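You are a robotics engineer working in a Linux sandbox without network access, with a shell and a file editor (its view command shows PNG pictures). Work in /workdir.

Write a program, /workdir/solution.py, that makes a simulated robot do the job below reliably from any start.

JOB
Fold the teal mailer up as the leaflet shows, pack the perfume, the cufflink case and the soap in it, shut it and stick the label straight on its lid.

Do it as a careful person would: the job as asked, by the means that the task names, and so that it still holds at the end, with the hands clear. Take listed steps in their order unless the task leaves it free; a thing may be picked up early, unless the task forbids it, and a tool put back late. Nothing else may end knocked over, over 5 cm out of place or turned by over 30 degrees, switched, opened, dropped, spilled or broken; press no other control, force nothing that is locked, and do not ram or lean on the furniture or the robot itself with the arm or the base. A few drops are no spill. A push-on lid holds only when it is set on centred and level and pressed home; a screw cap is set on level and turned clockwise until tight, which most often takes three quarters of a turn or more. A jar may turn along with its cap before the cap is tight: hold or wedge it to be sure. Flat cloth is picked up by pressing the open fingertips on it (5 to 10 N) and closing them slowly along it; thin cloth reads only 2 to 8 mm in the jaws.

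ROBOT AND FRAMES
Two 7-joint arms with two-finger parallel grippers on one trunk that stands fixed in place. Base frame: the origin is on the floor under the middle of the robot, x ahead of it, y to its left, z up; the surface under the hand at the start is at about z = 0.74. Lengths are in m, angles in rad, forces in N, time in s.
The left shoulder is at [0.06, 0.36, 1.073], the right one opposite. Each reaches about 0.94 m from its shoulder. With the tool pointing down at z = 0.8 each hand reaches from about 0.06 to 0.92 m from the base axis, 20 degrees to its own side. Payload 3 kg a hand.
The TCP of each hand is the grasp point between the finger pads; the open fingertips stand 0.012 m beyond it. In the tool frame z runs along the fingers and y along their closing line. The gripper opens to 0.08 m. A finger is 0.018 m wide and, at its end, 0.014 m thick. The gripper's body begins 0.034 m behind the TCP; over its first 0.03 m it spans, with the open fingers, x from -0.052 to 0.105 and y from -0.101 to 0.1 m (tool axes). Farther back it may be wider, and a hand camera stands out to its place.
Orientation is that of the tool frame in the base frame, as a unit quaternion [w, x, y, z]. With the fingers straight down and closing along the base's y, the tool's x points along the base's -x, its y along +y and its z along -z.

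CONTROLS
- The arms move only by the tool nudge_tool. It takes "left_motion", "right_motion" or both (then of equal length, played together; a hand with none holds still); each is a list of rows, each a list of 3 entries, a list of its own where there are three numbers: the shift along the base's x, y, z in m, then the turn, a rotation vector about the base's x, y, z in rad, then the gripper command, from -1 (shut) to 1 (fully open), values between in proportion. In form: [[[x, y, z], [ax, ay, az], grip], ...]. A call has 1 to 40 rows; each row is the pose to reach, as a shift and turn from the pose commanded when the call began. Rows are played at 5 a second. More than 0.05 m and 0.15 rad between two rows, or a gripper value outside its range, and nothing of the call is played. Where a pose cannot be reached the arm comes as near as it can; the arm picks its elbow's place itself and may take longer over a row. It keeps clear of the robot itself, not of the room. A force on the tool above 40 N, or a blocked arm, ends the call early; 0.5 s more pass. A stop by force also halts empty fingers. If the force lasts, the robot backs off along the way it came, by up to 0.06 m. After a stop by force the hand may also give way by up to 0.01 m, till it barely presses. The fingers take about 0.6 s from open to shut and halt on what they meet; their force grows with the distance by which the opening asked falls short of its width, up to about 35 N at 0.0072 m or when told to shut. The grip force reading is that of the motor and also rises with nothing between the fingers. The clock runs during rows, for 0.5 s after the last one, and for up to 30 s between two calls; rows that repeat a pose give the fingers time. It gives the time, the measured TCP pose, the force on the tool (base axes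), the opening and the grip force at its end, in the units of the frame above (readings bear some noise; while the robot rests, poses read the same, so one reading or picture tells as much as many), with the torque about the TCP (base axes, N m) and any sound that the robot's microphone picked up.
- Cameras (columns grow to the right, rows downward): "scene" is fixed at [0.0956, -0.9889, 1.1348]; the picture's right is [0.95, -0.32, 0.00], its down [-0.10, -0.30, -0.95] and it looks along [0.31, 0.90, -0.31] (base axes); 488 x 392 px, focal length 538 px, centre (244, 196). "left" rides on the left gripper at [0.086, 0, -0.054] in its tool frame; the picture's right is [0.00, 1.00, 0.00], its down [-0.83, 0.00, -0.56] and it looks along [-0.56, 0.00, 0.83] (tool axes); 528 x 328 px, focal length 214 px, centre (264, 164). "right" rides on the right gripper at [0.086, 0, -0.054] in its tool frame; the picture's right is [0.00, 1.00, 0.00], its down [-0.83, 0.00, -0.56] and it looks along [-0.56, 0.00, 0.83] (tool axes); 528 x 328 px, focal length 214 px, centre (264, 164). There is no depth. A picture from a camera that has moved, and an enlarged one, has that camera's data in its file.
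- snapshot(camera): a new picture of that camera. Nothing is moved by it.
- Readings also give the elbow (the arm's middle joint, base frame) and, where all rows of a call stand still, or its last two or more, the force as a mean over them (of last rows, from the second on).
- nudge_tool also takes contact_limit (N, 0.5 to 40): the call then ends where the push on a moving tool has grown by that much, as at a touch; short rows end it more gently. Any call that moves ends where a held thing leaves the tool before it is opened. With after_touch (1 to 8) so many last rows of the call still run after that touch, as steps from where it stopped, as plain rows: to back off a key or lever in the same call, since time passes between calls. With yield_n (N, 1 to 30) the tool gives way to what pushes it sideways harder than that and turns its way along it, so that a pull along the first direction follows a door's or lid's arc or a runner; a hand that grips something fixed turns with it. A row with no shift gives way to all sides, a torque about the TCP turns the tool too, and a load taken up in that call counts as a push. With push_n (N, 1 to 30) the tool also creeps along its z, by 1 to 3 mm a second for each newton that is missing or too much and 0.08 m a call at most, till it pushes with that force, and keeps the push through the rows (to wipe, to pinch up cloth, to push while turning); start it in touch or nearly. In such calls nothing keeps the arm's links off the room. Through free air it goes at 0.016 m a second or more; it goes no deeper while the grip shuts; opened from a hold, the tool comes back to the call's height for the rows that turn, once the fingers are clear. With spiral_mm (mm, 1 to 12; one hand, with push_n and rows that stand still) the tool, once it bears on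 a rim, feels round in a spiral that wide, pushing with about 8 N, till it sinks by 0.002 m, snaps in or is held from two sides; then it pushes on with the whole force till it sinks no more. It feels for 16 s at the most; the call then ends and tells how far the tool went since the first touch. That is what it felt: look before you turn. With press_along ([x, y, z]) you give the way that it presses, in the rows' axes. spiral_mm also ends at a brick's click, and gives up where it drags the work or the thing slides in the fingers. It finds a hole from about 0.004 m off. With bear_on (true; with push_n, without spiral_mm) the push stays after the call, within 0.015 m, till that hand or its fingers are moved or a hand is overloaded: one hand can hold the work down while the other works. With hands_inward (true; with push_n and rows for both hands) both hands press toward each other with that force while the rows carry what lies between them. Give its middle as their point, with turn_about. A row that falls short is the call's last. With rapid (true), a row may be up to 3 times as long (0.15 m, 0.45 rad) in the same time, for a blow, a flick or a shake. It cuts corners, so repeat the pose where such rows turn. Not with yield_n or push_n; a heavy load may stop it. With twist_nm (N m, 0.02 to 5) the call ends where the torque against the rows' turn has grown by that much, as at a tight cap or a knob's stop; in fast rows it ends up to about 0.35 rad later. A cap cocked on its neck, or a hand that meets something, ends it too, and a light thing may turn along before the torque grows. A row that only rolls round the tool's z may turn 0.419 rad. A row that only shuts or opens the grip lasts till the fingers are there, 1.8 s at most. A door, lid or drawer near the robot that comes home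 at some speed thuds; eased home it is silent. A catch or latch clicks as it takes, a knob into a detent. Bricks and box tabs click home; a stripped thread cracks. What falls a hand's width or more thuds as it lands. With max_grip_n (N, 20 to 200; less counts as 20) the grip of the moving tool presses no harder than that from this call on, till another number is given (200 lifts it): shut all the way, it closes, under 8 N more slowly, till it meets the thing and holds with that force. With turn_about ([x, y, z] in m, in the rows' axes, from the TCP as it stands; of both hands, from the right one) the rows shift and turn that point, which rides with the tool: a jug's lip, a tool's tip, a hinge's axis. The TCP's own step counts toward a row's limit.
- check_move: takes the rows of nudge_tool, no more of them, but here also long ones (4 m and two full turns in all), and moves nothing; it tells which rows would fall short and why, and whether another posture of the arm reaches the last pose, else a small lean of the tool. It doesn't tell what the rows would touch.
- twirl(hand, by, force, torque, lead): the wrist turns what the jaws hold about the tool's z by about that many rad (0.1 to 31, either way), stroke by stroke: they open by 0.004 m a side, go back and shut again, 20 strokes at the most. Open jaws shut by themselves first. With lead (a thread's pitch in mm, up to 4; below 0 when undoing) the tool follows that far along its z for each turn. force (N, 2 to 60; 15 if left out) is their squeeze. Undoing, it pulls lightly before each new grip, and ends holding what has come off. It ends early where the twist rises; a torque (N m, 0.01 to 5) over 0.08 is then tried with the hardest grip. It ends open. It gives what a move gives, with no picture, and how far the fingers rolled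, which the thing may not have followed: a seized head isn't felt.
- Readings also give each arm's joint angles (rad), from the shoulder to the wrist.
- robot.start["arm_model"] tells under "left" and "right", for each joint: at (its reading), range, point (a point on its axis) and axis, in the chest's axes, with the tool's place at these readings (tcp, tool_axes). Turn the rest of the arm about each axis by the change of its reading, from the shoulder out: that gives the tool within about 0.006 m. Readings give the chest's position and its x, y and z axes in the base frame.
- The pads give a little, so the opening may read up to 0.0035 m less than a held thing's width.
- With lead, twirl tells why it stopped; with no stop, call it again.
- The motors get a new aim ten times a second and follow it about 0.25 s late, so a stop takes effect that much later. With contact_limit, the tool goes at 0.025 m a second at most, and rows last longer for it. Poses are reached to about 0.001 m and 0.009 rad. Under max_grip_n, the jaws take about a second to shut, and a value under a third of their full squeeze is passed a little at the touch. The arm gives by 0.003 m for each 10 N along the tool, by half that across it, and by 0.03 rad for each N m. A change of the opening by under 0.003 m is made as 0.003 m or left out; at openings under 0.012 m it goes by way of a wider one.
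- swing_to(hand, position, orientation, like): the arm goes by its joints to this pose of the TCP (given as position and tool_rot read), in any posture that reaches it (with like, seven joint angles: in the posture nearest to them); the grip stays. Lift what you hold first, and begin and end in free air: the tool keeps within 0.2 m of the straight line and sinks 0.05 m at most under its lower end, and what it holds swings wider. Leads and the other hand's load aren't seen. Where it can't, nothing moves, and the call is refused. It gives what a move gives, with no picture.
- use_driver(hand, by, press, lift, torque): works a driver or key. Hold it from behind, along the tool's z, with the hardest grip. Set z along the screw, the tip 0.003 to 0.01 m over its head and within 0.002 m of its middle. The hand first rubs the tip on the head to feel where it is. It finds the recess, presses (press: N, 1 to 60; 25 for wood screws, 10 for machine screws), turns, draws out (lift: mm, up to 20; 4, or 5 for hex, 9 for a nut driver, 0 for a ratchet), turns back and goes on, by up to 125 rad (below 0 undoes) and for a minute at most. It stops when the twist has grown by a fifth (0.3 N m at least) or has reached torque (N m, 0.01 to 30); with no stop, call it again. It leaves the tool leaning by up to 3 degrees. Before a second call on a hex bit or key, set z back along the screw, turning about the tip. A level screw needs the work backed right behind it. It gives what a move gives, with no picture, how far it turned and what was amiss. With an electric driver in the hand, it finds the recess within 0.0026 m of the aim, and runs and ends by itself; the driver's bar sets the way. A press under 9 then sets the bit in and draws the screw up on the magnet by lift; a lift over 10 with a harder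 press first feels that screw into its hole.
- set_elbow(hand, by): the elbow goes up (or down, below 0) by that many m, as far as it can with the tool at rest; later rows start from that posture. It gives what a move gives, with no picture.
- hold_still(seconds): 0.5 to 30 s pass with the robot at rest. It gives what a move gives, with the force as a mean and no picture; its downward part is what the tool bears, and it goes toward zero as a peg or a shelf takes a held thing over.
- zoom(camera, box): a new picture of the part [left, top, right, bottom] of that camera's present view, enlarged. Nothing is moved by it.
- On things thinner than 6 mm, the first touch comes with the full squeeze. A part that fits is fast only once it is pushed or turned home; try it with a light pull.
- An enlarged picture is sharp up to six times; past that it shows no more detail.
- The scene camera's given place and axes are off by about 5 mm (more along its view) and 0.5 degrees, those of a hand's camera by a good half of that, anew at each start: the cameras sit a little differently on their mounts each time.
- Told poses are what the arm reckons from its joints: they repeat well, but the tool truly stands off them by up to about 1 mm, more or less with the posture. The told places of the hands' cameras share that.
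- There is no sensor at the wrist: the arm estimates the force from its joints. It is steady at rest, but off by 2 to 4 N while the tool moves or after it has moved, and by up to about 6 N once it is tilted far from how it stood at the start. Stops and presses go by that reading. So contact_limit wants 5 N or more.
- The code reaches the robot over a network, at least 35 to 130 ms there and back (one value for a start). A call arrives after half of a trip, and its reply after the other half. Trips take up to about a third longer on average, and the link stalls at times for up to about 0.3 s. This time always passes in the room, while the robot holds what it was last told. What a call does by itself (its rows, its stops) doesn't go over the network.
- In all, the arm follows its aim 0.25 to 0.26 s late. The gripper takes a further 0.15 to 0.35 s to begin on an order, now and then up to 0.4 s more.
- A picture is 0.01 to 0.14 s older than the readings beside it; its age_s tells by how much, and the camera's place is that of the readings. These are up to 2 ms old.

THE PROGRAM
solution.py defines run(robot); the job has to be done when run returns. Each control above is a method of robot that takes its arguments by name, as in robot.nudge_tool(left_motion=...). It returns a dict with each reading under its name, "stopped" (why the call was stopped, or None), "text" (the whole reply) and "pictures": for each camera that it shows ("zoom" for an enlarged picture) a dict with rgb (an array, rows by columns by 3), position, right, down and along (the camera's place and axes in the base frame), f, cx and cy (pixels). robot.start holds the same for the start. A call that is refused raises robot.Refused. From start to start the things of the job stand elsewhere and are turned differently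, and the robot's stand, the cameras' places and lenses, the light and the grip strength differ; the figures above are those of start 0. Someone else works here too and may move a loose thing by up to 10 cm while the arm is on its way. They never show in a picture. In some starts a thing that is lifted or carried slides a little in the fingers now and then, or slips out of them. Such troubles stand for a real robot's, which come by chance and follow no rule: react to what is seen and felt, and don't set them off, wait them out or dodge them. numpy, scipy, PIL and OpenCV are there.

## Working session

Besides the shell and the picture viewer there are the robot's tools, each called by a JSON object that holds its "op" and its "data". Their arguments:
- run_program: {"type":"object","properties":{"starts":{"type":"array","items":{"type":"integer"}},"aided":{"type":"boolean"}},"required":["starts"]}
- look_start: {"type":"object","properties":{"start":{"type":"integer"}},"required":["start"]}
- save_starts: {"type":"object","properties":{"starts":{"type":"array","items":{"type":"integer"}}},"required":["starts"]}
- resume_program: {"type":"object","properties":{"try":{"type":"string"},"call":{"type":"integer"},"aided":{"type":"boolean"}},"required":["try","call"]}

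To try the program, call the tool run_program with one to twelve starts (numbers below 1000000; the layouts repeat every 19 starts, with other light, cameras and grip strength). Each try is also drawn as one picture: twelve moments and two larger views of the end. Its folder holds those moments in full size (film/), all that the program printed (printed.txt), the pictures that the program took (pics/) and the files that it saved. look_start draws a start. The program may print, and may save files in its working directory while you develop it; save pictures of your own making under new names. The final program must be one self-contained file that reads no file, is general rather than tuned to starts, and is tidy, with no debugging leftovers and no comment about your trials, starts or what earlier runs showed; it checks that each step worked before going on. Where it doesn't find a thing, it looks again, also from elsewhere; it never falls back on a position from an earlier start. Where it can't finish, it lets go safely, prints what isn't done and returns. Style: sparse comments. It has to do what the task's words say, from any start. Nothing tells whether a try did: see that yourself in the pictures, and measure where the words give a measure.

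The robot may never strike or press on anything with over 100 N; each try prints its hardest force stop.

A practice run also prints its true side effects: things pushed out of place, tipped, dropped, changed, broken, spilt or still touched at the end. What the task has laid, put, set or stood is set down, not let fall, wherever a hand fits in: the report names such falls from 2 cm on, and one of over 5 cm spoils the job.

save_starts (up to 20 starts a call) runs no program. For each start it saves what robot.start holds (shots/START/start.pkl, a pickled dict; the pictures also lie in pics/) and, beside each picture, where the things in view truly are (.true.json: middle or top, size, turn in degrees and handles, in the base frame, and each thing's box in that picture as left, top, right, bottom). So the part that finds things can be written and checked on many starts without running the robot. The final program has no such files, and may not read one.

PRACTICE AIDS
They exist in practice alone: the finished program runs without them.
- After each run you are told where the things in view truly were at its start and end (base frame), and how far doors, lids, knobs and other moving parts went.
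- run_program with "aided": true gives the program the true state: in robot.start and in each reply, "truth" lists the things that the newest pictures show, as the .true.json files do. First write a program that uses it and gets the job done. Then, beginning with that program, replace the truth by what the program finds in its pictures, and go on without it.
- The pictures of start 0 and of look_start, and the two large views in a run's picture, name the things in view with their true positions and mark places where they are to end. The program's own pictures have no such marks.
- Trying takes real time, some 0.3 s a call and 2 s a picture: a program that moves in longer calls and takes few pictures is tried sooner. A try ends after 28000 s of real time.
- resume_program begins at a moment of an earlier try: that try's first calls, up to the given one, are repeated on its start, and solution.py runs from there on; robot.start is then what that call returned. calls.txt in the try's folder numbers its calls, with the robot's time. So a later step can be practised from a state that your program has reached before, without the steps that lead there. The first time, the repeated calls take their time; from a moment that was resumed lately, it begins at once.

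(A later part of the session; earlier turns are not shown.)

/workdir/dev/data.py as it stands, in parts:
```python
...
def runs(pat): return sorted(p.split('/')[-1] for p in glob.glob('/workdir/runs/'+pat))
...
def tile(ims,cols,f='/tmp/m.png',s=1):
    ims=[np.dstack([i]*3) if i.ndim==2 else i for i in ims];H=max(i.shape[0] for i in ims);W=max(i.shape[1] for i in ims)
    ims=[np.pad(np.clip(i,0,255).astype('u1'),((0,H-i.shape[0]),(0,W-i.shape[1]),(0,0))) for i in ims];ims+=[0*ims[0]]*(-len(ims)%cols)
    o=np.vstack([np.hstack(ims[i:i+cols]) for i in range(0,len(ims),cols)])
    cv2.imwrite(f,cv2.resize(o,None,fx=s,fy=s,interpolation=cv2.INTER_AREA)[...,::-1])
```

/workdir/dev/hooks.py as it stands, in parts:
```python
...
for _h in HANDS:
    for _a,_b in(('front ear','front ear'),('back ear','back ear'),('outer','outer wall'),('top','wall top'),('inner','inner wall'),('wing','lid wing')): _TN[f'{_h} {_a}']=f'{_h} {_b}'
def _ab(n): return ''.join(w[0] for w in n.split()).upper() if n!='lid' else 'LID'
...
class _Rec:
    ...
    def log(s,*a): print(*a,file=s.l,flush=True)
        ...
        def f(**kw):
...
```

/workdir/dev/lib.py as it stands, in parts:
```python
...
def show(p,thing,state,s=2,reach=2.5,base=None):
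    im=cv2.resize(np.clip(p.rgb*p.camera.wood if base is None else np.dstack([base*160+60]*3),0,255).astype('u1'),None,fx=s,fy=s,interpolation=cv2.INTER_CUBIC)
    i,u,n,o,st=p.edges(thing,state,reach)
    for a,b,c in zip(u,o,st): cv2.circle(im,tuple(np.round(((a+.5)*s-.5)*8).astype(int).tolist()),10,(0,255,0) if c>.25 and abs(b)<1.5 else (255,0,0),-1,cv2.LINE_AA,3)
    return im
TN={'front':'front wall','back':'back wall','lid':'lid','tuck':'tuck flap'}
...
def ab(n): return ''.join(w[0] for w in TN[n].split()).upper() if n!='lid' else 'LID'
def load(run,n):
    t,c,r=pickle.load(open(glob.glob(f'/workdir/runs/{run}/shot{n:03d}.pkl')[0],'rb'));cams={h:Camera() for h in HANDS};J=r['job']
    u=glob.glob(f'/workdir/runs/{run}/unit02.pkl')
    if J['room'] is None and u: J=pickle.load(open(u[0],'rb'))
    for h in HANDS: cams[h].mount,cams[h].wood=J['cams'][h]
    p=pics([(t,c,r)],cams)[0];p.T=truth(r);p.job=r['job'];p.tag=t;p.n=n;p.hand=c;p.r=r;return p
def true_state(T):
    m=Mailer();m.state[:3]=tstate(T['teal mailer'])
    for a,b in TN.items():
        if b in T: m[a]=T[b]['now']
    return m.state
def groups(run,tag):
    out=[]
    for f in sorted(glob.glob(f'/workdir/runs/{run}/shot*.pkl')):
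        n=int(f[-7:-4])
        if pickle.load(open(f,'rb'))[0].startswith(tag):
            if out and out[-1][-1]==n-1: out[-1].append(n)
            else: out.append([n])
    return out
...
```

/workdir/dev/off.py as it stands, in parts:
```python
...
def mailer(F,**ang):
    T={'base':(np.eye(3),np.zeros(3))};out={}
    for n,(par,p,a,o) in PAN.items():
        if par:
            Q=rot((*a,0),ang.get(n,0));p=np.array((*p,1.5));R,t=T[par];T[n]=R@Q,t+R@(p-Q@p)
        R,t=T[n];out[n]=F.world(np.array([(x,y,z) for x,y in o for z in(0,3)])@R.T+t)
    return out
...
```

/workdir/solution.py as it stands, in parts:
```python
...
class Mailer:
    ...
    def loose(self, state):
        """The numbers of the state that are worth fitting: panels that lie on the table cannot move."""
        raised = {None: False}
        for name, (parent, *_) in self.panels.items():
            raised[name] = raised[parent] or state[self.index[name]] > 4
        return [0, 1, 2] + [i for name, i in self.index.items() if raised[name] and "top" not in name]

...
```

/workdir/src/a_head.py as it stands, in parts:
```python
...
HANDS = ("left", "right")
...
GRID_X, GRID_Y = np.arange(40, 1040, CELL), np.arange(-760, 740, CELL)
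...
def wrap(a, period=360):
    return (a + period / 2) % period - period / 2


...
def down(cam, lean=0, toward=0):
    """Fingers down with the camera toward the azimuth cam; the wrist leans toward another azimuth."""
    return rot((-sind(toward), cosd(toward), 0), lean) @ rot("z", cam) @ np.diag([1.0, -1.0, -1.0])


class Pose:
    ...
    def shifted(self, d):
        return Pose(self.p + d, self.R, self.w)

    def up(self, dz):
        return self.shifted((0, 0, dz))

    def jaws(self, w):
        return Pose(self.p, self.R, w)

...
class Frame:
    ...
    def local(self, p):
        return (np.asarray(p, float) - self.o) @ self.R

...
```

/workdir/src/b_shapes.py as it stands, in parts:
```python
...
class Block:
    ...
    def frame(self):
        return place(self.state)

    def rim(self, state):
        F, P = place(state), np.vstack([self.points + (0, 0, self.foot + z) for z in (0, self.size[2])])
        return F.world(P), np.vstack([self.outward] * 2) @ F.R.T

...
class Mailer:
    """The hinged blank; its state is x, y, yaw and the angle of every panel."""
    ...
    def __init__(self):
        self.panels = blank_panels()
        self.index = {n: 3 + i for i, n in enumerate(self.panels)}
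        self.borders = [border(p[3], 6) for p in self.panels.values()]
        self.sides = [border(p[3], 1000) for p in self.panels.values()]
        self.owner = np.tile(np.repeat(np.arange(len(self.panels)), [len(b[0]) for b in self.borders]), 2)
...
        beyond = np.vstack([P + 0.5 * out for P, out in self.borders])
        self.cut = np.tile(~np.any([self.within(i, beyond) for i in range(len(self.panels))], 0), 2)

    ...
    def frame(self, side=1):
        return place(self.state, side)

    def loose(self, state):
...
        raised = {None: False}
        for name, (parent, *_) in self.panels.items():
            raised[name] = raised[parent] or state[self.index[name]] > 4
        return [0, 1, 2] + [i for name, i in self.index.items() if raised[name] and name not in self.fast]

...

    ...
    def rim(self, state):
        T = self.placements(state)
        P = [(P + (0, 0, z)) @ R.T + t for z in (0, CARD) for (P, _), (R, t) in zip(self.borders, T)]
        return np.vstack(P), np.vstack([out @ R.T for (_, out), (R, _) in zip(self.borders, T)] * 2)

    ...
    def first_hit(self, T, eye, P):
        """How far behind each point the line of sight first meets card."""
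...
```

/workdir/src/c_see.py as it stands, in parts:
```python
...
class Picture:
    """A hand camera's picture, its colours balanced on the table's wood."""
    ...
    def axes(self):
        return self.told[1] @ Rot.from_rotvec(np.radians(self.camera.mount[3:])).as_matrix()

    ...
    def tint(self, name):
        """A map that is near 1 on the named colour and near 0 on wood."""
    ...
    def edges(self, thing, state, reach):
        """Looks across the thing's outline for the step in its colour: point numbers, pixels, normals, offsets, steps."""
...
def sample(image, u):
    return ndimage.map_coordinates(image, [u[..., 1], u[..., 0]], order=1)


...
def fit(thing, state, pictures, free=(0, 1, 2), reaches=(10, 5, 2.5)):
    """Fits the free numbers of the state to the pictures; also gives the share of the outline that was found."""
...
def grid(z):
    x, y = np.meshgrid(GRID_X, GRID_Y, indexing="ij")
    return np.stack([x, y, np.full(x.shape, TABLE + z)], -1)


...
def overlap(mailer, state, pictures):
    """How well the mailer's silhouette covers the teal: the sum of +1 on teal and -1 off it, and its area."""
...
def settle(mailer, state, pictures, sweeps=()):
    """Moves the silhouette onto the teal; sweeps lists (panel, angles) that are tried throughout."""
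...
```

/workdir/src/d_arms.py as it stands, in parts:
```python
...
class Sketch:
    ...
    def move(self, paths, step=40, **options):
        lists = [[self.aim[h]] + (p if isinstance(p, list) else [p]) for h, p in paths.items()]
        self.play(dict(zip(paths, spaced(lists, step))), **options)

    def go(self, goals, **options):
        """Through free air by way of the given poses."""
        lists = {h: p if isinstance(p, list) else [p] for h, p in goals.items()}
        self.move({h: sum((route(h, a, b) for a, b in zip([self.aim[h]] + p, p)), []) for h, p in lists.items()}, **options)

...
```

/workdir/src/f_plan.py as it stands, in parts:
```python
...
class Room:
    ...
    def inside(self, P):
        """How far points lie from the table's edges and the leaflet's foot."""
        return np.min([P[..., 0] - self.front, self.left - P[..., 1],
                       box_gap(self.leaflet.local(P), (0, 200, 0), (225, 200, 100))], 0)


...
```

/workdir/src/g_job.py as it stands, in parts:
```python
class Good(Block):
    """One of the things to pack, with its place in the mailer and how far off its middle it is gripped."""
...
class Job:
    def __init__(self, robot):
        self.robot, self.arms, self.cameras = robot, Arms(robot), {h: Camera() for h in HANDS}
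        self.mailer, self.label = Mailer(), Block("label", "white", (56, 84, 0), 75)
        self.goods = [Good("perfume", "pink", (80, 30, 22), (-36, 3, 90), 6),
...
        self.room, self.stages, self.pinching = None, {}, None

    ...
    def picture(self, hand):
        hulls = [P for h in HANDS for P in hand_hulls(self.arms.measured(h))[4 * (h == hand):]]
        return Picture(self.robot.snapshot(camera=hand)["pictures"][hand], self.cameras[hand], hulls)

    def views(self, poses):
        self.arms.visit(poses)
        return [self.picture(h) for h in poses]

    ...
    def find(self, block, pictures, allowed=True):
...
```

```bash
cd /workdir; ./ed <<'E'
@@ c_
                hue = np.max([2.8 * R - 1.8 * B, 1.2 * bright - 0.6, 0.1 * bright, 3 * self.tint("teal") - 1.7], 0)
                hue = cv2.morphologyEx(hue, cv2.MORPH_OPEN, np.ones((7, 7), np.uint8))
                value = 1 - hue / cv2.blur(cv2.morphologyEx(hue, cv2.MORPH_CLOSE, np.ones((75, 75), np.uint8)), (15, 15))
=>
                hue = np.max([2.3 * R - 1.3 * B, 1.2 * bright - 0.6, 0.1 * bright, 3 * self.tint("teal") - 1.7], 0)
                hue = cv2.morphologyEx(hue, cv2.MORPH_OPEN, np.ones((9, 9), np.uint8))
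                value = 1.1 - 1.1 * hue / cv2.blur(cv2.morphologyEx(hue, cv2.MORPH_CLOSE, np.ones((75, 75), np.uint8)), (15, 15))
@@ c_
def overhead(pictures, tint, z):
=>
def around(p, radius):
    return np.hypot(GRID_X[:, None] - p[0], GRID_Y - p[1]) < radius


def overhead(pictures, tint, z):
@@ g_
        if match < 0.3:
            return False
        state, share = max((fit(block, state + (0, 0, turn), pictures) for turn in (0, 45, 90, -45)), key=lambda f: f[1])
        if share > 0.55:
            block.state = np.r_[state[:2], wrap(state[2] + 90, 180) - 90]
        return share > 0.55
=>
        if match < 0.38:
            return False
        state, share = max((fit(block, state + (0, 0, turn), pictures) for turn in (0, 45, 90, -45)), key=lambda f: f[1])
        if share > 0.5:
            block.state = np.r_[state[:2], wrap(state[2] + 90, 180) - 90]
        return share > 0.5

    def reachable(self):
        return (self.room.inside(grid(0)) > 0) & around(self.arms.chain["left"].point[0], 780)
@@ g_
self.room.inside(grid(0)) > 10) for good in self.goods]):
=>
self.reachable()) for good in self.goods]):
@@ g_
        allowed = self.room.inside(grid(0)) > 0
        for ahead, aside in ((460, 240), (380, 330), (520, 120), (420, 40), (460, 240)):
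=>
        allowed = self.reachable()
        for ahead, aside in ((460, 240), (380, 330), (520, 120), (420, 40), (460, 240), (380, 330)):
@@ g_
            if not self.find(good, self.views({"left": above}), allowed):
=>
            if not self.find(good, self.views({"left": above}), allowed & around(was, 130)):
@@ g_
Good("perfume", "pink", (80, 30, 22), (-36, 2, 90)),
                      Good("cufflink case", "black", (50, 40, 20), (23, 19, 0), 10),
                      Good("soap", "yellow", (52, 36, 18), (23, -23, 0))]
=>
Good("perfume", "pink", (80, 30, 22), (-36, 3, 90), 6),
                      Good("cufflink case", "black", (50, 40, 20), (23, 22, 0), 12),
                      Good("soap", "yellow", (52, 36, 18), (23, -24, 0))]
@@ g_
down(cam, 0.6 * self.offset, cam)
=>
down(cam, 0.8 * self.offset, cam)
@@ g_
        beside = goal.shifted(F.R @ (-215 - x, -15, 0))
        self.arms.go({"left": [self.arms.aim["left"].up(28), beside.up(16), beside.up(62), goal.up(62)]}, step=25, carrying=True)
=>
        beside, over = goal.shifted(F.R @ (-215 - x, -32, 0)), goal.shifted(F.R @ (0, -28, 0))
        self.arms.go({"left": [self.arms.aim["left"].up(28), beside.up(16), beside.up(62), over.up(62), goal.up(62)]},
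                     step=25, carrying=True)
@@ g_
        self.arms.move({"left": beside.up(110).jaws(80)})
=>
        self.arms.move({"left": [over.up(100).jaws(80), beside.up(110).jaws(80)]})
@@ b_
        self.state = np.zeros(3 + len(self.panels))
=>
        self.state, self.fast = np.zeros(3 + len(self.panels)), {"left top", "right top"}
@@ b_
        """The numbers of the state that are worth fitting: panels that lie on the table cannot move."""
=>
        """The numbers of the state that are worth fitting: panels that are locked or lie on the table cannot move."""
@@ b_
if raised[name] and "top" not in name]
=>
if raised[name] and name not in self.fast]

    def lock(self, hand):
        for name, angle in (("outer", 90), ("top", 79), ("inner", 101), ("front ear", 90), ("back ear", 90)):
            self[f"{hand} {name}"] = angle
            self.fast.add(f"{hand} {name}")
@@ /workdir/dev/hooks.py
    for b,v in zip(j.goods+[j.label],S['blocks']): b.state,b.foot,b.size=v
=>
    for b,v in zip(j.goods+[j.label],S['blocks']): b.state,b.foot,b.size=v
    for h,u in (('left',10),('right',13)):
        if S['i']>u: j.mailer.lock(h)
E
cat /tmp/t_look.py; cat dev/data.py
```

```text
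from lib import *
import sys
def test(run,g,verbose=True):
    P=[load(run,n) for n in g];m=Mailer();m.state=P[0].job['mailer'].copy();tr=true_state(P[-1].T)
    names=[n for n in m.panels if abs(m[n]-round(m[n]))<1e-9 and m[n]>0]
    s=settle(m,m.state,P,[(n,range(0,121,15)) for n in names]);s,share=fit(m,s,P,m.loose(s),(6,4,2.5));a,b=overlap(m,s,P)
    print(run[4:],g[0],len(g),f'sh={share:.2f} ov={a/b:.2f}',wrap(s-tr)[:3],*[f'{ab(n)}:{s[i]:.0f}/{tr[i]:.0f}' for n,i in m.index.items() if abs(s[i]-tr[i])>5])
if __name__=='__main__':
  for run in runs(sys.argv[1]):
    for g in groups(run,'look'):
        if load(run,g[0]).job['mailer'][3:].any(): test(run,g)
import pickle,glob,numpy as np,cv2
def shots(run,tag=None):
    out=[]
    for f in sorted(glob.glob(f'/workdir/runs/{run}/shot*.pkl')):
        t,c,r=pickle.load(open(f,'rb'))
        if 'left_tool_rot' not in r:
            from model import replies
            k=int(f[-7:-4]);r={**[x for x in replies(f'/workdir/runs/{run}/replies.txt') if x['n']<k and 'left_tool_rot' in x][-1],**r}
        if tag is None or t==tag or (isinstance(tag,tuple) and t in tag): out.append((t,c,r))
    return out
def runs(pat): return sorted(p.split('/')[-1] for p in glob.glob('/workdir/runs/'+pat))
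def truth(*rs):
    return {t['name'].replace('teal mailer ',''):t for r in rs for t in r.get('truth',[])}
def tile(ims,cols,f='/tmp/m.png',s=1):
    ims=[np.dstack([i]*3) if i.ndim==2 else i for i in ims];H=max(i.shape[0] for i in ims);W=max(i.shape[1] for i in ims)
    ims=[np.pad(np.clip(i,0,255).astype('u1'),((0,H-i.shape[0]),(0,W-i.shape[1]),(0,0))) for i in ims];ims+=[0*ims[0]]*(-len(ims)%cols)
    o=np.vstack([np.hstack(ims[i:i+cols]) for i in range(0,len(ims),cols)])
    cv2.imwrite(f,cv2.resize(o,None,fx=s,fy=s,interpolation=cv2.INTER_AREA)[...,::-1])
```

```bash
cd /workdir; grep -c "def lock" src/b_shapes.py; ./build 99 '068_start30' 15
```

```text
1
runs/068_start30 call 282
```

{"op": "resume_program", "data": {"try": "068_start30", "call": 282, "aided": true}}

```text
start 30: the program ran to its end; ended at 690 s after 67 calls; force stops 0; side effects: none; picture: runs/069_start30/film.png
truly, at the start (base frame, m): teal mailer middle [0.422, 0.006, 0.741], turned -109.0 degrees; perfume middle [0.517, 0.285, 0.751], turned 5.0 degrees; teal mailer inside top [0.426, 0.005, 0.743], turned -109.0 degrees; cufflink case middle [0.402, 0.272, 0.75], turned 68.0 degrees; soap middle [0.607, 0.198, 0.749], turned 39.0 degrees; label middle [0.443, -0.446, 0.815], turned -89.0 degrees; teal mailer left inner wall middle [0.485, 0.184, 0.741], turned to 0.0 degrees (shut 90.0, open 0.0); teal mailer left wall top middle [0.474, 0.153, 0.741], turned to 0.0 degrees (shut 90.0, open 0.0); teal mailer right lid wing middle [0.557, -0.149, 0.741], turned to 0.0 degrees (shut 90.0, open 0.0); teal mailer right back ear middle [0.468, -0.13, 0.741], turned to 0.0 degrees (shut 90.0, open 0.0); teal mailer left outer wall middle [0.463, 0.121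, 0.741], turned to -0.0 degrees (shut 90.0, open 0.0); teal mailer lid middle [0.59, -0.052, 0.741], turned to -0.0 degrees (shut 90.0, open 0.0); teal mailer back wall middle [0.507, -0.023, 0.741], turned to -0.0 degrees (shut 90.0, open 0.0); teal mailer left back ear middle [0.543, 0.084, 0.741], turned to 0.0 degrees (shut 90.0, open 0.0); teal mailer left front ear middle [0.377, 0.143, 0.741], turned to -0.0 degrees (shut 90.0, open 0.0); leaflet middle [0.806, 0.211, 0.873], turned -91.0 degrees
truly, at the end (base frame, m): teal mailer middle [0.509, 0.0, 0.741], turned -93.0 degrees; perfume middle [0.512, 0.038, 0.754], turned -1.0 degrees; teal mailer inside top [0.513, 0.0, 0.743], turned -93.0 degrees; cufflink case middle [0.533, -0.024, 0.753], turned 87.0 degrees; soap middle [0.485, -0.021, 0.752], turned 87.0 degrees; label middle [0.443, -0.446, 0.815], turned -89.0 degrees; teal mailer right lid wing middle [0.565, -0.105, 0.861], turned to -1.3 degrees (shut 90.0, open 0.0); teal mailer left lid wing middle [0.569, 0.098, 0.861], turned to 17.5 degrees (shut 90.0, open 0.0); teal mailer left wall top middle [0.514, 0.088, 0.803], turned to 78.2 degrees (shut 90.0, open 0.0); teal mailer right wall top middle [0.504, -0.087, 0.803], turned to 78.3 degrees (shut 90.0, open 0.0); teal mailer left front ear middle [0.481, 0.09, 0.771], turned to 89.5 degrees (shut 90.0, open 0.0); teal mailer tuck flap middle [0.572, -0.003, 0.944], turned to 1.3 degrees (shut 90.0, open 0.0); teal mailer left outer wall middle [0.514, 0.091, 0.772], turned to 89.7 degrees (shut 90.0, open 0.0); teal mailer right outer wall middle [0.504, -0.091, 0.772], turned to 89.7 degrees (shut 90.0, open 0.0); teal mailer left inner wall middle [0.514, 0.084, 0.774], turned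 to 101.0 degrees (shut 90.0, open 0.0); teal mailer right inner wall middle [0.504, -0.083, 0.774], turned to 100.9 degrees (shut 90.0, open 0.0)
truly, parts that move: teal mailer left inner wall turns from 90 (shut) to 0 (open) degrees: 0 at the start, 0 to 125.4 on the way, 101 at the end; teal mailer left wall top turns from 90 (shut) to 0 (open) degrees: 0 at the start, 0 to 79.6 on the way, 78.2 at the end; teal mailer right lid wing turns from 90 (shut) to 0 (open) degrees: 0 at the start, -1.3 to 0.1 on the way, -1.3 at the end; teal mailer right back ear turns from 90 (shut) to 0 (open) degrees: 0 at the start, -5.8 to 139.3 on the way, 89.5 at the end; teal mailer left outer wall turns from 90 (shut) to 0 (open) degrees: -0 at the start, -0 to 90.4 on the way, 89.7 at the end; teal mailer lid turns from 90 (shut) to 0 (open) degrees: -0 at the start, -1.3 to 2.4 on the way, -0.8 at the end; teal mailer back wall turns from 90 (shut) to 0 (open) degrees: -0 at the start, -0 to 89.3 on the way, 89.1 at the end; teal mailer left back ear turns from 90 (shut) to 0 (open) degrees: 0 at the start, 0 to 91.1 on the way, 89.5 at the end
Not done: pack it, shut it, label it (the mailer cannot be made out).
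16:the soap could not be pa t=690
```

```bash
cd /workdir; ./lg '069*' 15 99 220 | head -70; cat > /tmp/ov.py <<'E'
from lib import *
import sys
run=sys.argv[1];g=[int(a) for a in sys.argv[2:]]
P=[load(run,n) for n in g];m=Mailer();m.state=P[0].job['mailer'].copy();tr=true_state(P[-1].T)
print(m.state,tr,sep='\n')
tile([show(p,m,tr,2,4) for p in P],2,s=0.9)
E
./py /tmp/ov.py '069*' $(./py <(echo "from lib import *;print(*sum(groups('069*','look'),[])[-4:])"))
```

```text
#### unit 15 the cufflink case could  call 282
283 582s sight+6   RBE=90 FW=90 
  >find cufflink case 421,310,-90 match=0.75 share=0.23 -1.3,0.1,-0.2
285 583s pick+5   LIW=101 
289 596s stow+6   case=534,-24,827,87,0 BW=89 
290 599s set_down+1   case=534,-24,766,87,0 LBE=90 
291 601s set_down+2   case=533,-24,753,87,0 
  >look 512,0,-93 share=0.67 ov=0.72 err=2.6,0.4,-0.3 LID:6/-1
#### unit 16 the soap could not be pa call 303
304 622s sight+6   leaflet=806,211,873,-91,0 
  >find soap 641,350,-90 match=0.80 share=0.30 0.5,0.1,0.2
306 624s pick+5   feeder=484,-445,777,-89,0 
309 635s stow+6   soap=485,-21,826,87,0 
310 637s set_down+1   soap=485,-21,764,87,0 
311 640s set_down+2   soap=485,-21,752,87,0 
  !! Trouble the mailer cannot be made out
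  >look 512,0,-93 share=0.68 ov=0.64 err=2.6,0.4,-0.3 LID:6/-1
[511.6   0.4 -93.3   0.   85.5  85.2   5.9   1.5  90.   90.   90.   79.  101.    0.6  90.   90.   90.   79.  101.   19.8]
[509.    0.  -93.    0.   89.8  89.1  -0.8   1.3  89.5  89.5  89.7  78.3 100.9  -1.3  89.5  89.5  89.7  78.2 101.   17.5]
```

View /tmp/m.png

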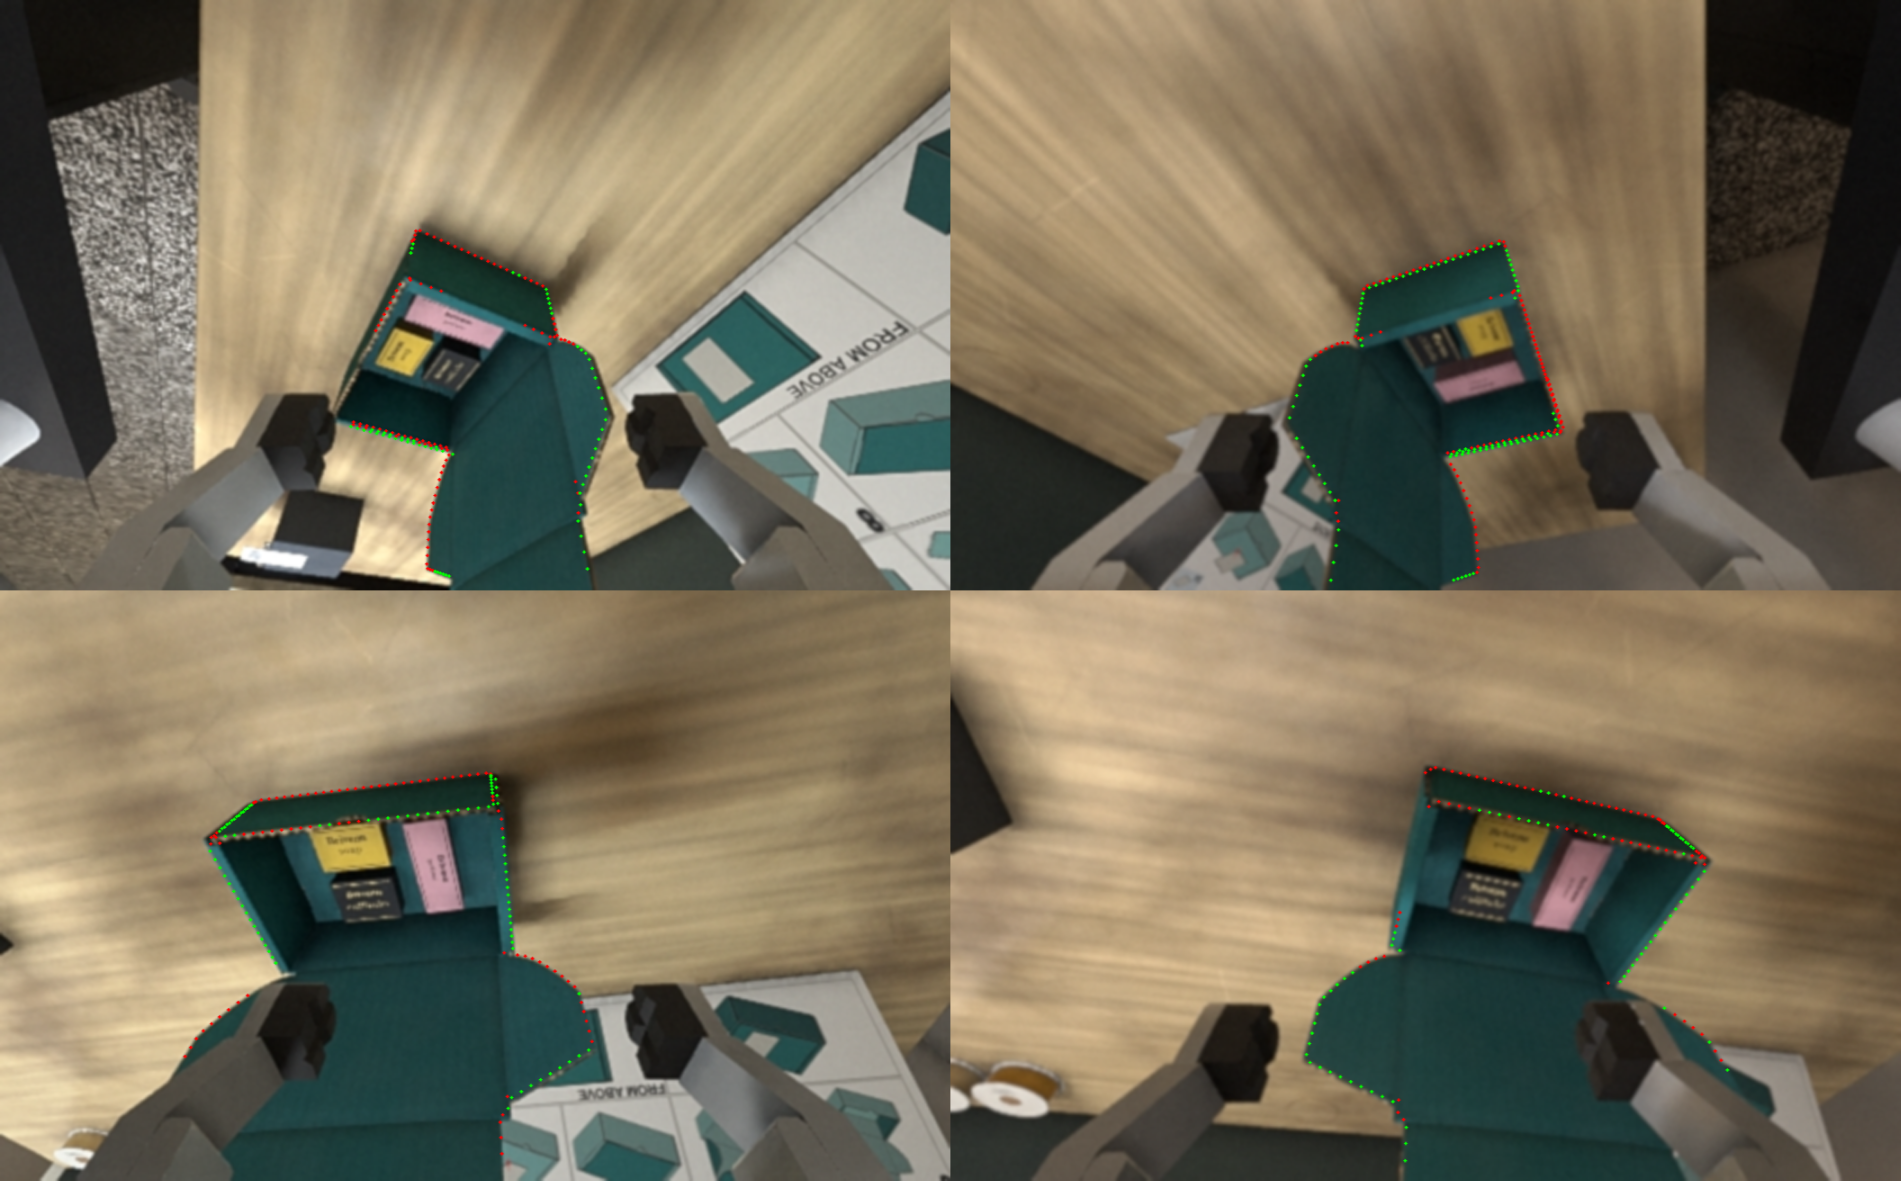

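```bash
cd /workdir
cat > dev/t_bias.py <<'E'
from lib import *
import sys
K=sys.argv[1];old=Picture.tint
def tint(s,name):
    if name=='teal2' and name not in s.tints:
        R,G,B=cv2.split(s.rgb);bright=(R+G+B)/3;T=(G+B)/2-R;gb=lambda x,k:cv2.GaussianBlur(x,(0,0),k);er=lambda x,k:cv2.erode(x,np.ones((k,k),np.uint8))
        s.tints[name]=eval(K,globals()|locals())
    return old(s,name)
Picture.tint=tint;Mailer.tint='teal2'
acc={}
for run,gs in (('068*',groups('068*','look')[-3:]),('069*',groups('069*','look')[:1])):
  for g in gs:
    P=[load(run,n) for n in g];m=Mailer();tr=true_state(P[-1].T);m.state=tr;m['front']=89.8;m['back']=89.1;m.lock('left');m.lock('right')
    W,out=m.rim(tr);L=m.frame().local(W);o=out@m.frame().R
    for p in P:
        i,u,n,off,st=p.edges(m,tr,4);d=(W[i]-p.position)@p.axes[:,2]/p.f
        for a,b,c,e in zip(i,off,st,d):
            if c>.25: acc.setdefault((list(m.panels)[m.owner[a]],tuple(np.round(o[a]).astype(int).tolist()),int(a>=len(W)//2)),[]).append(b*e)
print(K);print('; '.join(f"{k[0]} {'xyz'[np.abs(k[1]).argmax()]}{'-+'[int(sum(k[1])>0)]} {k[2]}: {np.median(v):.1f}" for k,v in sorted(acc.items()) if len(v)>60))
E
./py dev/t_bias.py 'T/(gb(bright,3)+.03)'; ./py dev/t_bias.py 'T/(gb(er(bright,11),2)+.05)'; ./py dev/t_bias.py '1-bright/gb(bright,12)'
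```

```text
T/(gb(bright,3)+.03)
left top x- 0: -0.5
T/(gb(er(bright,11),2)+.05)
left top x- 0: 0.5
1-bright/gb(bright,12)
front z+ 0: -0.8
```

```bash
cd /workdir; ./py <(echo "from lib import *;print(groups('068*','look'),groups('069*','look'))"); cat > /tmp/e.txt <<'E'
@@ /workdir/dev/lib.py
            if out and out[-1][-1]==n-1: out[-1].append(n)
=>
            if out and n-out[-1][-1]<=4 and not (len(out[-1])>=4): out[-1].append(n)
E
./ed < /tmp/e.txt; sed -i 's/len(v)>60/len(v)>30/' dev/t_bias.py; ./py dev/t_bias.py 'T/(gb(bright,3)+.03)'; ./py dev/t_bias.py 'T/(gb(er(bright,11),2)+.05)'; ./py dev/t_bias.py '1-bright/gb(bright,12)'
```

```text
[[157], [159], [178, 179], [181], [184], [191], [193], [207], [209], [218], [220], [239, 240], [242], [245], [254, 255], [257], [260], [275, 276], [278], [281]] [[296, 297], [299], [302], [315, 316], [318], [321], [324, 325], [327], [330], [333, 334], [336], [339], [342, 343], [345], [348]]
T/(gb(bright,3)+.03)
base x- 1: -0.5; base y- 1: -4.6; base x+ 1: -1.1; front x- 0: -0.1; front z- 0: -2.7; front z+ 0: -2.3; front x+ 0: -0.6; left inner z+ 0: 3.7; left outer y- 1: -3.4; left outer z- 0: -2.8; left outer z+ 1: 1.7; left outer y+ 0: -1.7; left top x- 0: -0.7; left wing x- 1: -3.1; left wing x- 1: -1.9; left wing z+ 1: 0.3; right inner z+ 0: 5.2; right outer y- 0: -1.3; right outer y- 1: -1.0; right outer z- 0: -3.1; right outer y+ 0: -0.7; right top x+ 0: 0.6; right wing z+ 1: -0.3; right wing x- 1: -2.7; right wing x+ 1: -0.6
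T/(gb(er(bright,11),2)+.05)
base x- 1: -0.1; base y- 1: -4.3; base x+ 1: -0.4; front x- 0: 0.1; front z- 0: -2.1; front z+ 0: -2.0; front x+ 0: -0.2; left inner z+ 0: 4.7; left outer y- 1: -2.3; left outer z- 0: -2.4; left outer z+ 1: 2.8; left outer y+ 0: -0.8; left top x- 0: -0.2; left wing x- 1: -2.4; left wing x- 1: -1.3; left wing z+ 1: 0.6; right inner z+ 0: 5.8; right outer y- 0: -0.8; right outer y- 1: -0.6; right outer z- 0: -2.5; right outer y+ 0: 0.0; right top x+ 0: 0.6; right wing z+ 1: 0.3; right wing x- 1: -2.0; right wing x+ 1: -0.2
1-bright/gb(bright,12)
base x- 1: 1.4; base y- 1: -1.6; base x+ 1: 1.5; front x- 0: 2.1; front z- 0: -0.2; front z+ 0: -1.1; front x+ 0: 2.7; left inner z+ 0: 3.5; left outer y- 1: 1.4; left outer z- 0: -0.4; left outer z+ 1: 1.3; left top x- 0: -0.7; left wing x- 1: -1.0; left wing x- 1: -0.3; left wing z+ 1: 2.2; right inner z+ 0: 2.8; right outer y- 0: -0.2; right outer y- 1: 2.4; right outer z- 0: -0.6; right top x+ 0: -2.1; right wing z+ 1: 1.5; right wing x- 1: -0.2; right wing x+ 1: 1.2
```

```bash
cd /workdir; ./ed <<'E'
@@ b_
        alone = np.isinf(self.first_hit(T, picture.position, P + 5 * aside))
=>
        alone = np.isinf([self.first_hit(T, picture.position, P + d * aside) for d in (1.5, 5)]).all(0)
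@@ b_
picture.position, P) > -3)
=>
picture.position, P) > -1.5)
E
cat > /tmp/reg.py <<'E'
from lib import *
for run in runs('067*')+runs('068*'):
  A={h:[] for h in HANDS}
  for g in groups(run,'look'):
    for n in g:
        p=load(run,n);m=Mailer();tr=true_state(p.T)
        if np.abs(tr-p.job['mailer'])[3:].max()>40: continue
        i,u,nn,off,st=p.edges(m,tr,4);br=p.rgb.mean(2);c=np.log(sample(br,u+nn*(off[:,None]+3))/sample(br,u+nn*(off[:,None]-3)))
        A[p.hand]+=[np.c_[c,off,m.cut[i]][st>.25]]
  for h in HANDS:
    X=np.vstack(A[h]);s=''
    for cut in (1,0):
      for lo,hi in((-1,0),(0,.5),(.5,.8),(.8,1.1),(1.1,1.4),(1.4,3)):
        k=(X[:,0]>lo)&(X[:,0]<=hi)&(X[:,2]==cut);s+=f' {np.median(X[k,1]):5.1f}' if k.sum()>25 else '     -'
      s+=' |'
    print(run[4:].ljust(8),h[0],s)
E
./py /tmp/reg.py
```

```text
start0   l    0.2  -0.2  -1.0  -1.7  -2.0  -1.7 |   1.3  -1.0  -2.0  -2.5  -2.9     - |
start0   r    0.3  -0.0  -0.6  -1.8  -2.4     - |     -  -0.9  -1.3     -     -     - |
start12  l    0.5  -0.1  -1.0  -2.1  -2.5     - |  -0.4  -1.4  -2.2  -3.1  -3.3     - |
start12  r    0.3  -0.0  -0.9  -3.2  -3.1     - |     -     -  -0.9     -     -     - |
start14  l    0.9   0.0  -1.0  -2.3  -2.4     - |   0.9  -0.9  -2.5  -2.7     -     - |
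start14  r    0.0  -0.1  -0.6  -1.2  -1.1     - |     -  -1.8     -     -     -     - |
start30  l    0.4  -0.0  -0.9  -1.7  -2.0     - |   1.5  -0.6  -1.5  -2.2     -     - |
start30  r    0.6   0.1  -1.5  -2.7     -     - |     -  -0.7  -1.1     -     -     - |
start6   l    0.4   0.0  -0.9  -1.3  -1.3     - |  -0.4  -0.6  -2.6  -2.9     -     - |
start6   r    0.9   0.2  -1.3  -0.7  -0.8     - |     -     -  -2.4     -     -     - |
start7   l    0.4  -0.1  -1.2  -1.6  -1.5     - |  -0.4  -0.8  -3.1  -3.4     -     - |
start7   r    0.6  -0.0  -1.1  -1.3  -2.4     - |     -  -1.4  -1.9  -2.8     -     - |
start30  l    0.0  -0.4  -1.0  -1.9  -2.1     - |   0.4  -0.3  -1.9  -2.5   0.2     - |
start30  r    0.3  -0.2  -0.6  -1.5  -3.0     - |     -  -1.5  -1.6  -1.7     -     - |
```

```bash
cd /workdir; cat > dev/t_look.py <<'E'
from lib import *
import sys
E=[]
def test(run,g,verbose=True):
    P=[load(run,n) for n in g];m=Mailer();m.state=P[0].job['mailer'].copy();tr=true_state(P[-1].T)
    for h in HANDS:
        if tr[m.index[h+' top']]>70: m.lock(h)
    names=[n for n in m.panels if abs(m[n]-round(m[n]))<1e-9 and m[n]>0 and n not in m.fast]
    s=settle(m,m.state,P,[(n,range(0,121,15)) for n in names]);s,share=fit(m,s,P,m.loose(s),(6,4,2.5));a,b=overlap(m,s,P);E.append([*wrap(s-tr)[:3],share,a/b])
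    bad=[f'{ab(n)}:{s[i]:.0f}/{tr[i]:.0f}' for n,i in m.index.items() if abs(s[i]-tr[i])>9 and TN.get(n) in P[-1].T and 'top' not in n]
    if bad or np.abs(E[-1][:3]).max()>2: print(run[9:],g[0],len(g),f'sh={share:.2f} ov={a/b:.2f}',wrap(s-tr)[:3],*bad)
if __name__=='__main__':
  for run in runs(sys.argv[1]):
    for g in groups(run,'look'):
        if load(run,g[0]).job['mailer'][3:].any(): test(run,g)
  np.set_printoptions(precision=2);print(len(E),'mean',np.mean(E,0),'sd',np.std(E,0),'min',np.min(E,0)[3:])
E
./ed <<'E'
@@ c_
        line = u[:, None] + normal[:, None] * offsets[:, None]
=>
        contrast = np.log(sample(self.bright, u + 3 * normal) / sample(self.bright, u - 4 * normal))
        bleed = thing.bleed * (np.clip(contrast, -0.3, 1.4) - 0.2)
        line = u[:, None] + normal[:, None] * (offsets - bleed[:, None])[..., None]
@@ c_
        self.rgb, self.tints = rgb / camera.wood, {}
=>
        self.rgb, self.tints = rgb / camera.wood, {}
        self.bright = self.rgb.mean(2)
@@ c_
            R, G, B = cv2.split(self.rgb)
            bright = (R + G + B) / 3
=>
            (R, G, B), bright = cv2.split(self.rgb), self.bright
@@ c_
[u[..., 1], u[..., 0]], order=1)
=>
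[u[..., 1], u[..., 0]], order=1, mode="nearest")
@@ b_
    """An upright box; its state is x, y and yaw."""

=>
    """An upright box; its state is x, y and yaw."""

    bleed = 0

@@ b_
    name, tint = "mailer", "teal"
=>
    name, tint = "mailer", "teal"
    bleed = 1.8  # Pixels by which a background e times as bright eats into the card.
@@ b_
for i in range(len(self.panels))], 0), 2)
=>
for i in range(len(self.panels))], 0), 2)
        for i, (P, out) in enumerate(self.borders):
            P -= out * ~self.cut[self.owner == i][:len(P), None]
@@ b_
        for name, angle in (("outer", 90), ("top", 79), ("inner", 101), ("front ear", 90), ("back ear", 90)):
            self[f"{hand} {name}"] = angle
            self.fast.add(f"{hand} {name}")
=>
        for name, angle in (("outer", 90), ("top", 79), ("inner", 101), ("front ear", 90), ("back ear", 90)):
            self[f"{hand} {name}"] = angle
            self.fast.add(f"{hand} {name}")
        self["front"] = self["back"] = 89.5
        self.fast |= {"front", "back"}
E
./py dev/t_look.py '067_start[013]*' > /tmp/a.txt & ./py dev/t_look.py '068*' ; ./py dev/t_look.py '067_start[67]*'; wait; cat /tmp/a.txt
```

```text
8 mean [-0.07 -0.35 -0.15  0.82  0.88] sd [0.55 0.34 0.19 0.05 0.04] min [0.75 0.77]
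6 93 4 sh=0.77 ov=0.97 [ 1.6 -0.6 -0. ] FW:100/84 RFE:-0/-9
6 114 4 sh=0.89 ov=0.92 [ 1.7 -0.7  0.2] BW:80/144
6 126 2 sh=0.66 ov=0.95 [ 1.8 -0.4  0.2] FW:105/90 TF:9/-1
6 150 2 sh=0.81 ov=0.93 [ 1.3 -0.8  0.3] TF:11/-1
6 162 4 sh=0.73 ov=0.89 [ 1.7 -1.6  0.2] LOW:0/35 LIW:5/36
6 186 4 sh=0.72 ov=0.89 [ 2.  -1.6 -0.4] LOW:0/35 LIW:6/36
6 210 4 sh=0.74 ov=0.89 [ 2.8 -1.  -0.7] LOW:0/35 LIW:-15/36
6 234 4 sh=0.85 ov=0.91 [ 1.9 -1.6  0.3] LIW:-21/28
7 124 4 sh=0.92 ov=0.91 [ 2.  -1.6 -0.4]
7 138 4 sh=0.76 ov=0.96 [ 2.  -1.1  0. ] FW:100/85
7 159 4 sh=0.90 ov=0.90 [ 1.3 -0.8  0.4] BW:80/143
7 172 2 sh=0.71 ov=0.95 [ 2.8 -0.9  0.7] FW:122/90 TF:20/-0
7 186 2 sh=0.87 ov=0.94 [ 2.4 -0.5  0.4] TF:10/-0
7 196 2 sh=0.84 ov=0.92 [ 2.4 -0.5  0.6] TF:19/-0
7 208 4 sh=0.80 ov=0.90 [ 2.7 -1.4 -0.6] LIW:129/36
7 232 4 sh=0.84 ov=0.90 [ 1.3 -1.7 -0.6] LIW:-52/36
7 244 2 sh=0.85 ov=0.92 [ 2.6 -1.5  0.5]
7 269 4 sh=0.67 ov=0.89 [ 1.  -1.9 -0.7] LOW:0/16 LIW:-20/74
7 278 4 sh=0.86 ov=0.88 [ 1.1 -1.7 -0.5] LIW:47/74
33 mean [ 1.7  -1.09  0.04  0.84  0.92] sd [0.56 0.51 0.43 0.08 0.03] min [0.66 0.88]
0 114 4 sh=0.73 ov=0.91 [ 0.5 -0.5  0. ] FW:105/83
0 149 4 sh=0.92 ov=0.89 [ 0.7 -0.7  0.2] BW:81/145
0 200 4 sh=0.75 ov=0.89 [ 0.6 -0.5  0.4] LIW:-41/79
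0 229 4 sh=0.89 ov=0.88 [ 1.  -0.8 -0.6] LIW:-34/79
0 238 4 sh=0.89 ov=0.86 [ 0.6 -0.9 -0.5] LIW:54/79
0 264 4 sh=0.85 ov=0.88 [ 0.5 -0.4 -0.4] LIW:-36/79
0 290 4 sh=0.82 ov=0.88 [ 1.4 -1.   0.1] LIW:-36/79
12 137 4 sh=0.87 ov=0.88 [-0.1 -0.7 -0.1] BW:81/144
12 149 2 sh=0.89 ov=0.89 [ 0.3 -0.5 -0.2] TF:11/-0
12 164 2 sh=0.88 ov=0.90 [ 0.8 -0.5 -0. ] TF:14/-0
12 185 2 sh=0.88 ov=0.90 [ 0.2 -0.4 -0.3] TF:14/-0
12 195 2 sh=0.78 ov=0.87 [ 1.  -1.6  0.1] TF:27/-0
12 207 4 sh=0.71 ov=0.86 [ 0.7 -1.4 -0.3] LOW:0/35 LIW:8/33
12 219 2 sh=0.85 ov=0.87 [ 0.4 -1.2 -0.1] TF:10/-0
12 231 4 sh=0.70 ov=0.86 [ 1.1 -0.9 -0.3] LOW:0/35 LIW:7/33
12 256 4 sh=0.70 ov=0.86 [ 0.9 -1.3 -0.5] LOW:0/35 LIW:6/34
12 268 2 sh=0.85 ov=0.86 [ 0.2 -1.2 -0.3] TF:9/-0
12 280 4 sh=0.70 ov=0.86 [ 0.3 -1.5 -0.5] LOW:0/36 LIW:7/33
14 127 4 sh=0.88 ov=0.90 [ 0.9  1.4 -0. ] BW:81/145
14 140 2 sh=0.67 ov=0.93 [1.4 1.  0.1] FW:106/90 TF:12/-1
14 154 2 sh=0.88 ov=0.93 [0.9 0.7 0.2] TF:12/-1
14 164 2 sh=0.87 ov=0.90 [1.6 0.6 0.3] TF:13/-1
14 176 4 sh=0.74 ov=0.87 [1.5 0.5 0.2] LOW:0/35 LIW:11/34
14 200 4 sh=0.86 ov=0.90 [ 0.7  0.6 -0.2] LIW:-20/29
14 227 4 sh=0.88 ov=0.90 [ 1.1  0.5 -0.1] LIW:-13/35
14 254 4 sh=0.86 ov=0.90 [1.8 1.  0. ] TF:13/2 LIW:-13/35
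30 85 4 sh=0.73 ov=0.93 [-0.1 -0.6  0.1] FW:108/84
30 98 4 sh=0.76 ov=0.96 [ 0.4 -0.5 -0.2] FW:100/84
30 119 4 sh=0.90 ov=0.90 [ 0.2 -0.5  0.1] BW:81/145
30 131 2 sh=0.90 ov=0.94 [0.9 0.8 0.1] TF:9/-1
30 168 4 sh=0.72 ov=0.88 [ 1.  -0.8  0.1] LOW:0/36 LIW:5/39
30 202 4 sh=0.78 ov=0.88 [ 0.8 -0.9 -0.2] LOW:0/17 LIW:-19/89
30 212 4 sh=0.86 ov=0.89 [ 0.9 -0.6 -0.1] LIW:51/89
30 225 2 sh=0.88 ov=0.93 [ 0.5 -0.5  0.1] TF:11/1
30 237 4 sh=0.75 ov=0.90 [ 1.  -0.8  0.1] LOW:0/26 LIW:-5/92
30 261 4 sh=0.72 ov=0.88 [ 0.7 -0.5 -0.1] LOW:0/35 LIW:-11/94
68 mean [ 0.73 -0.46 -0.02  0.86  0.91] sd [0.48 0.75 0.3  0.07 0.03] min [0.67 0.86]
```

```bash
cd /workdir; sed -i 's/tile(\[show(p,m,tr,2,4) for p in P\],2,s=0.9)/tile([show(p,m,tr,2,4) for p in P],2,s=0.6)/' /tmp/ov.py; cp /tmp/ov.py dev/ov.py; ./py dev/ov.py 067_start14 176 177 179 182
```

```text
[513.   -5.4 -89.7   0.   86.5  90.   -1.7  10.3  -8.3  -7.9   0.    0.    0.    1.4  79.1  70.7  90.   85.   95.   22.6]
[511.  -14.  -91.    0.   85.1  71.   -0.4  -0.7 -11.4  -6.4   0.6  -0.1   0.1   0.1  78.2  72.   35.    5.2  33.9  20.3]
```

View /tmp/m.png

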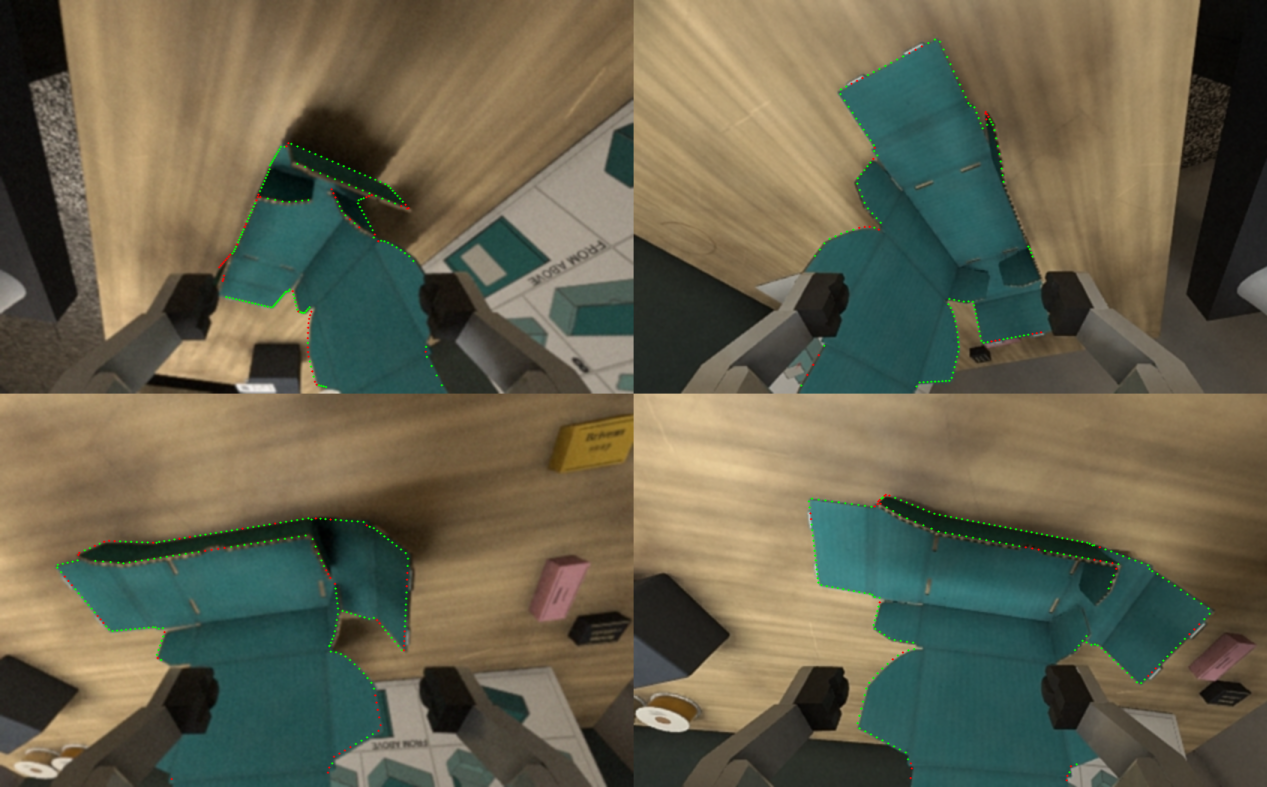

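```bash
cd /workdir; for r in runs/06[67]*; do echo "== $r: $(grep -c 'not between the fingers' $r/log.txt) $(grep -E '^[0-9]+ [0-9]+s (pick|sight|look|swing_to|survey)' $r/log.txt | grep -E 'perfume=|soap=|case=|mailer=' | grep -v survey | sed -E 's/ [A-Z]+=[-0-9]+//g; s/  +/ /g' | cut -c1-70 | head -8 | tr '\n' ';')"; done; grep -h "left the tool" runs/06[6789]*/log.txt | grep -v lock_side | cut -c1-150 | head
```

```text
== runs/066_start0: 0 
== runs/066_start12: 0 
== runs/066_start14: 0 
== runs/066_start30: 0 
== runs/066_start6: 0 31 46s pick+6 lF=-2,-2,7 case=372,243,751,105,2 !! stopped in row 8 (l;40 63s pick+7 case=370,245,752,104,4 !! stopped in row 1 (left hand): ;49 81s pick+6 case=367,248,750,102,0 !! stopped in row 8 (left hand): ;
== runs/066_start8: 0 
== runs/067_start0: 1 23 38s pick+5 perfume=468,214,751,136,0 ;24 40s pick+7 perfume=480,221,751,135,0 ;
== runs/067_start12: 0 
== runs/067_start14: 1 12 15s pick+5 soap=421,189,749,44,0 ;13 17s pick+7 soap=423,173,749,46,0 ;
== runs/067_start30: 0 
== runs/067_start6: 0 
== runs/067_start7: 0 
17 27s set_down+1   case=547,319,750,91,0 !! stopped in row 2 (left hand): the held thing left the tool; the commanded pose is now the measured one
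  !! Stopped stopped in row 2 (left hand): the held thing left the tool; the comman
253 482s free_wall+3   mailer=516,-2,742,-90,0 LFE=80 FW=84 LBE=73 LOW=43 LWT=-30 LIW=70 !! stopped in row 4 (left hand): the held thing left the tool
```

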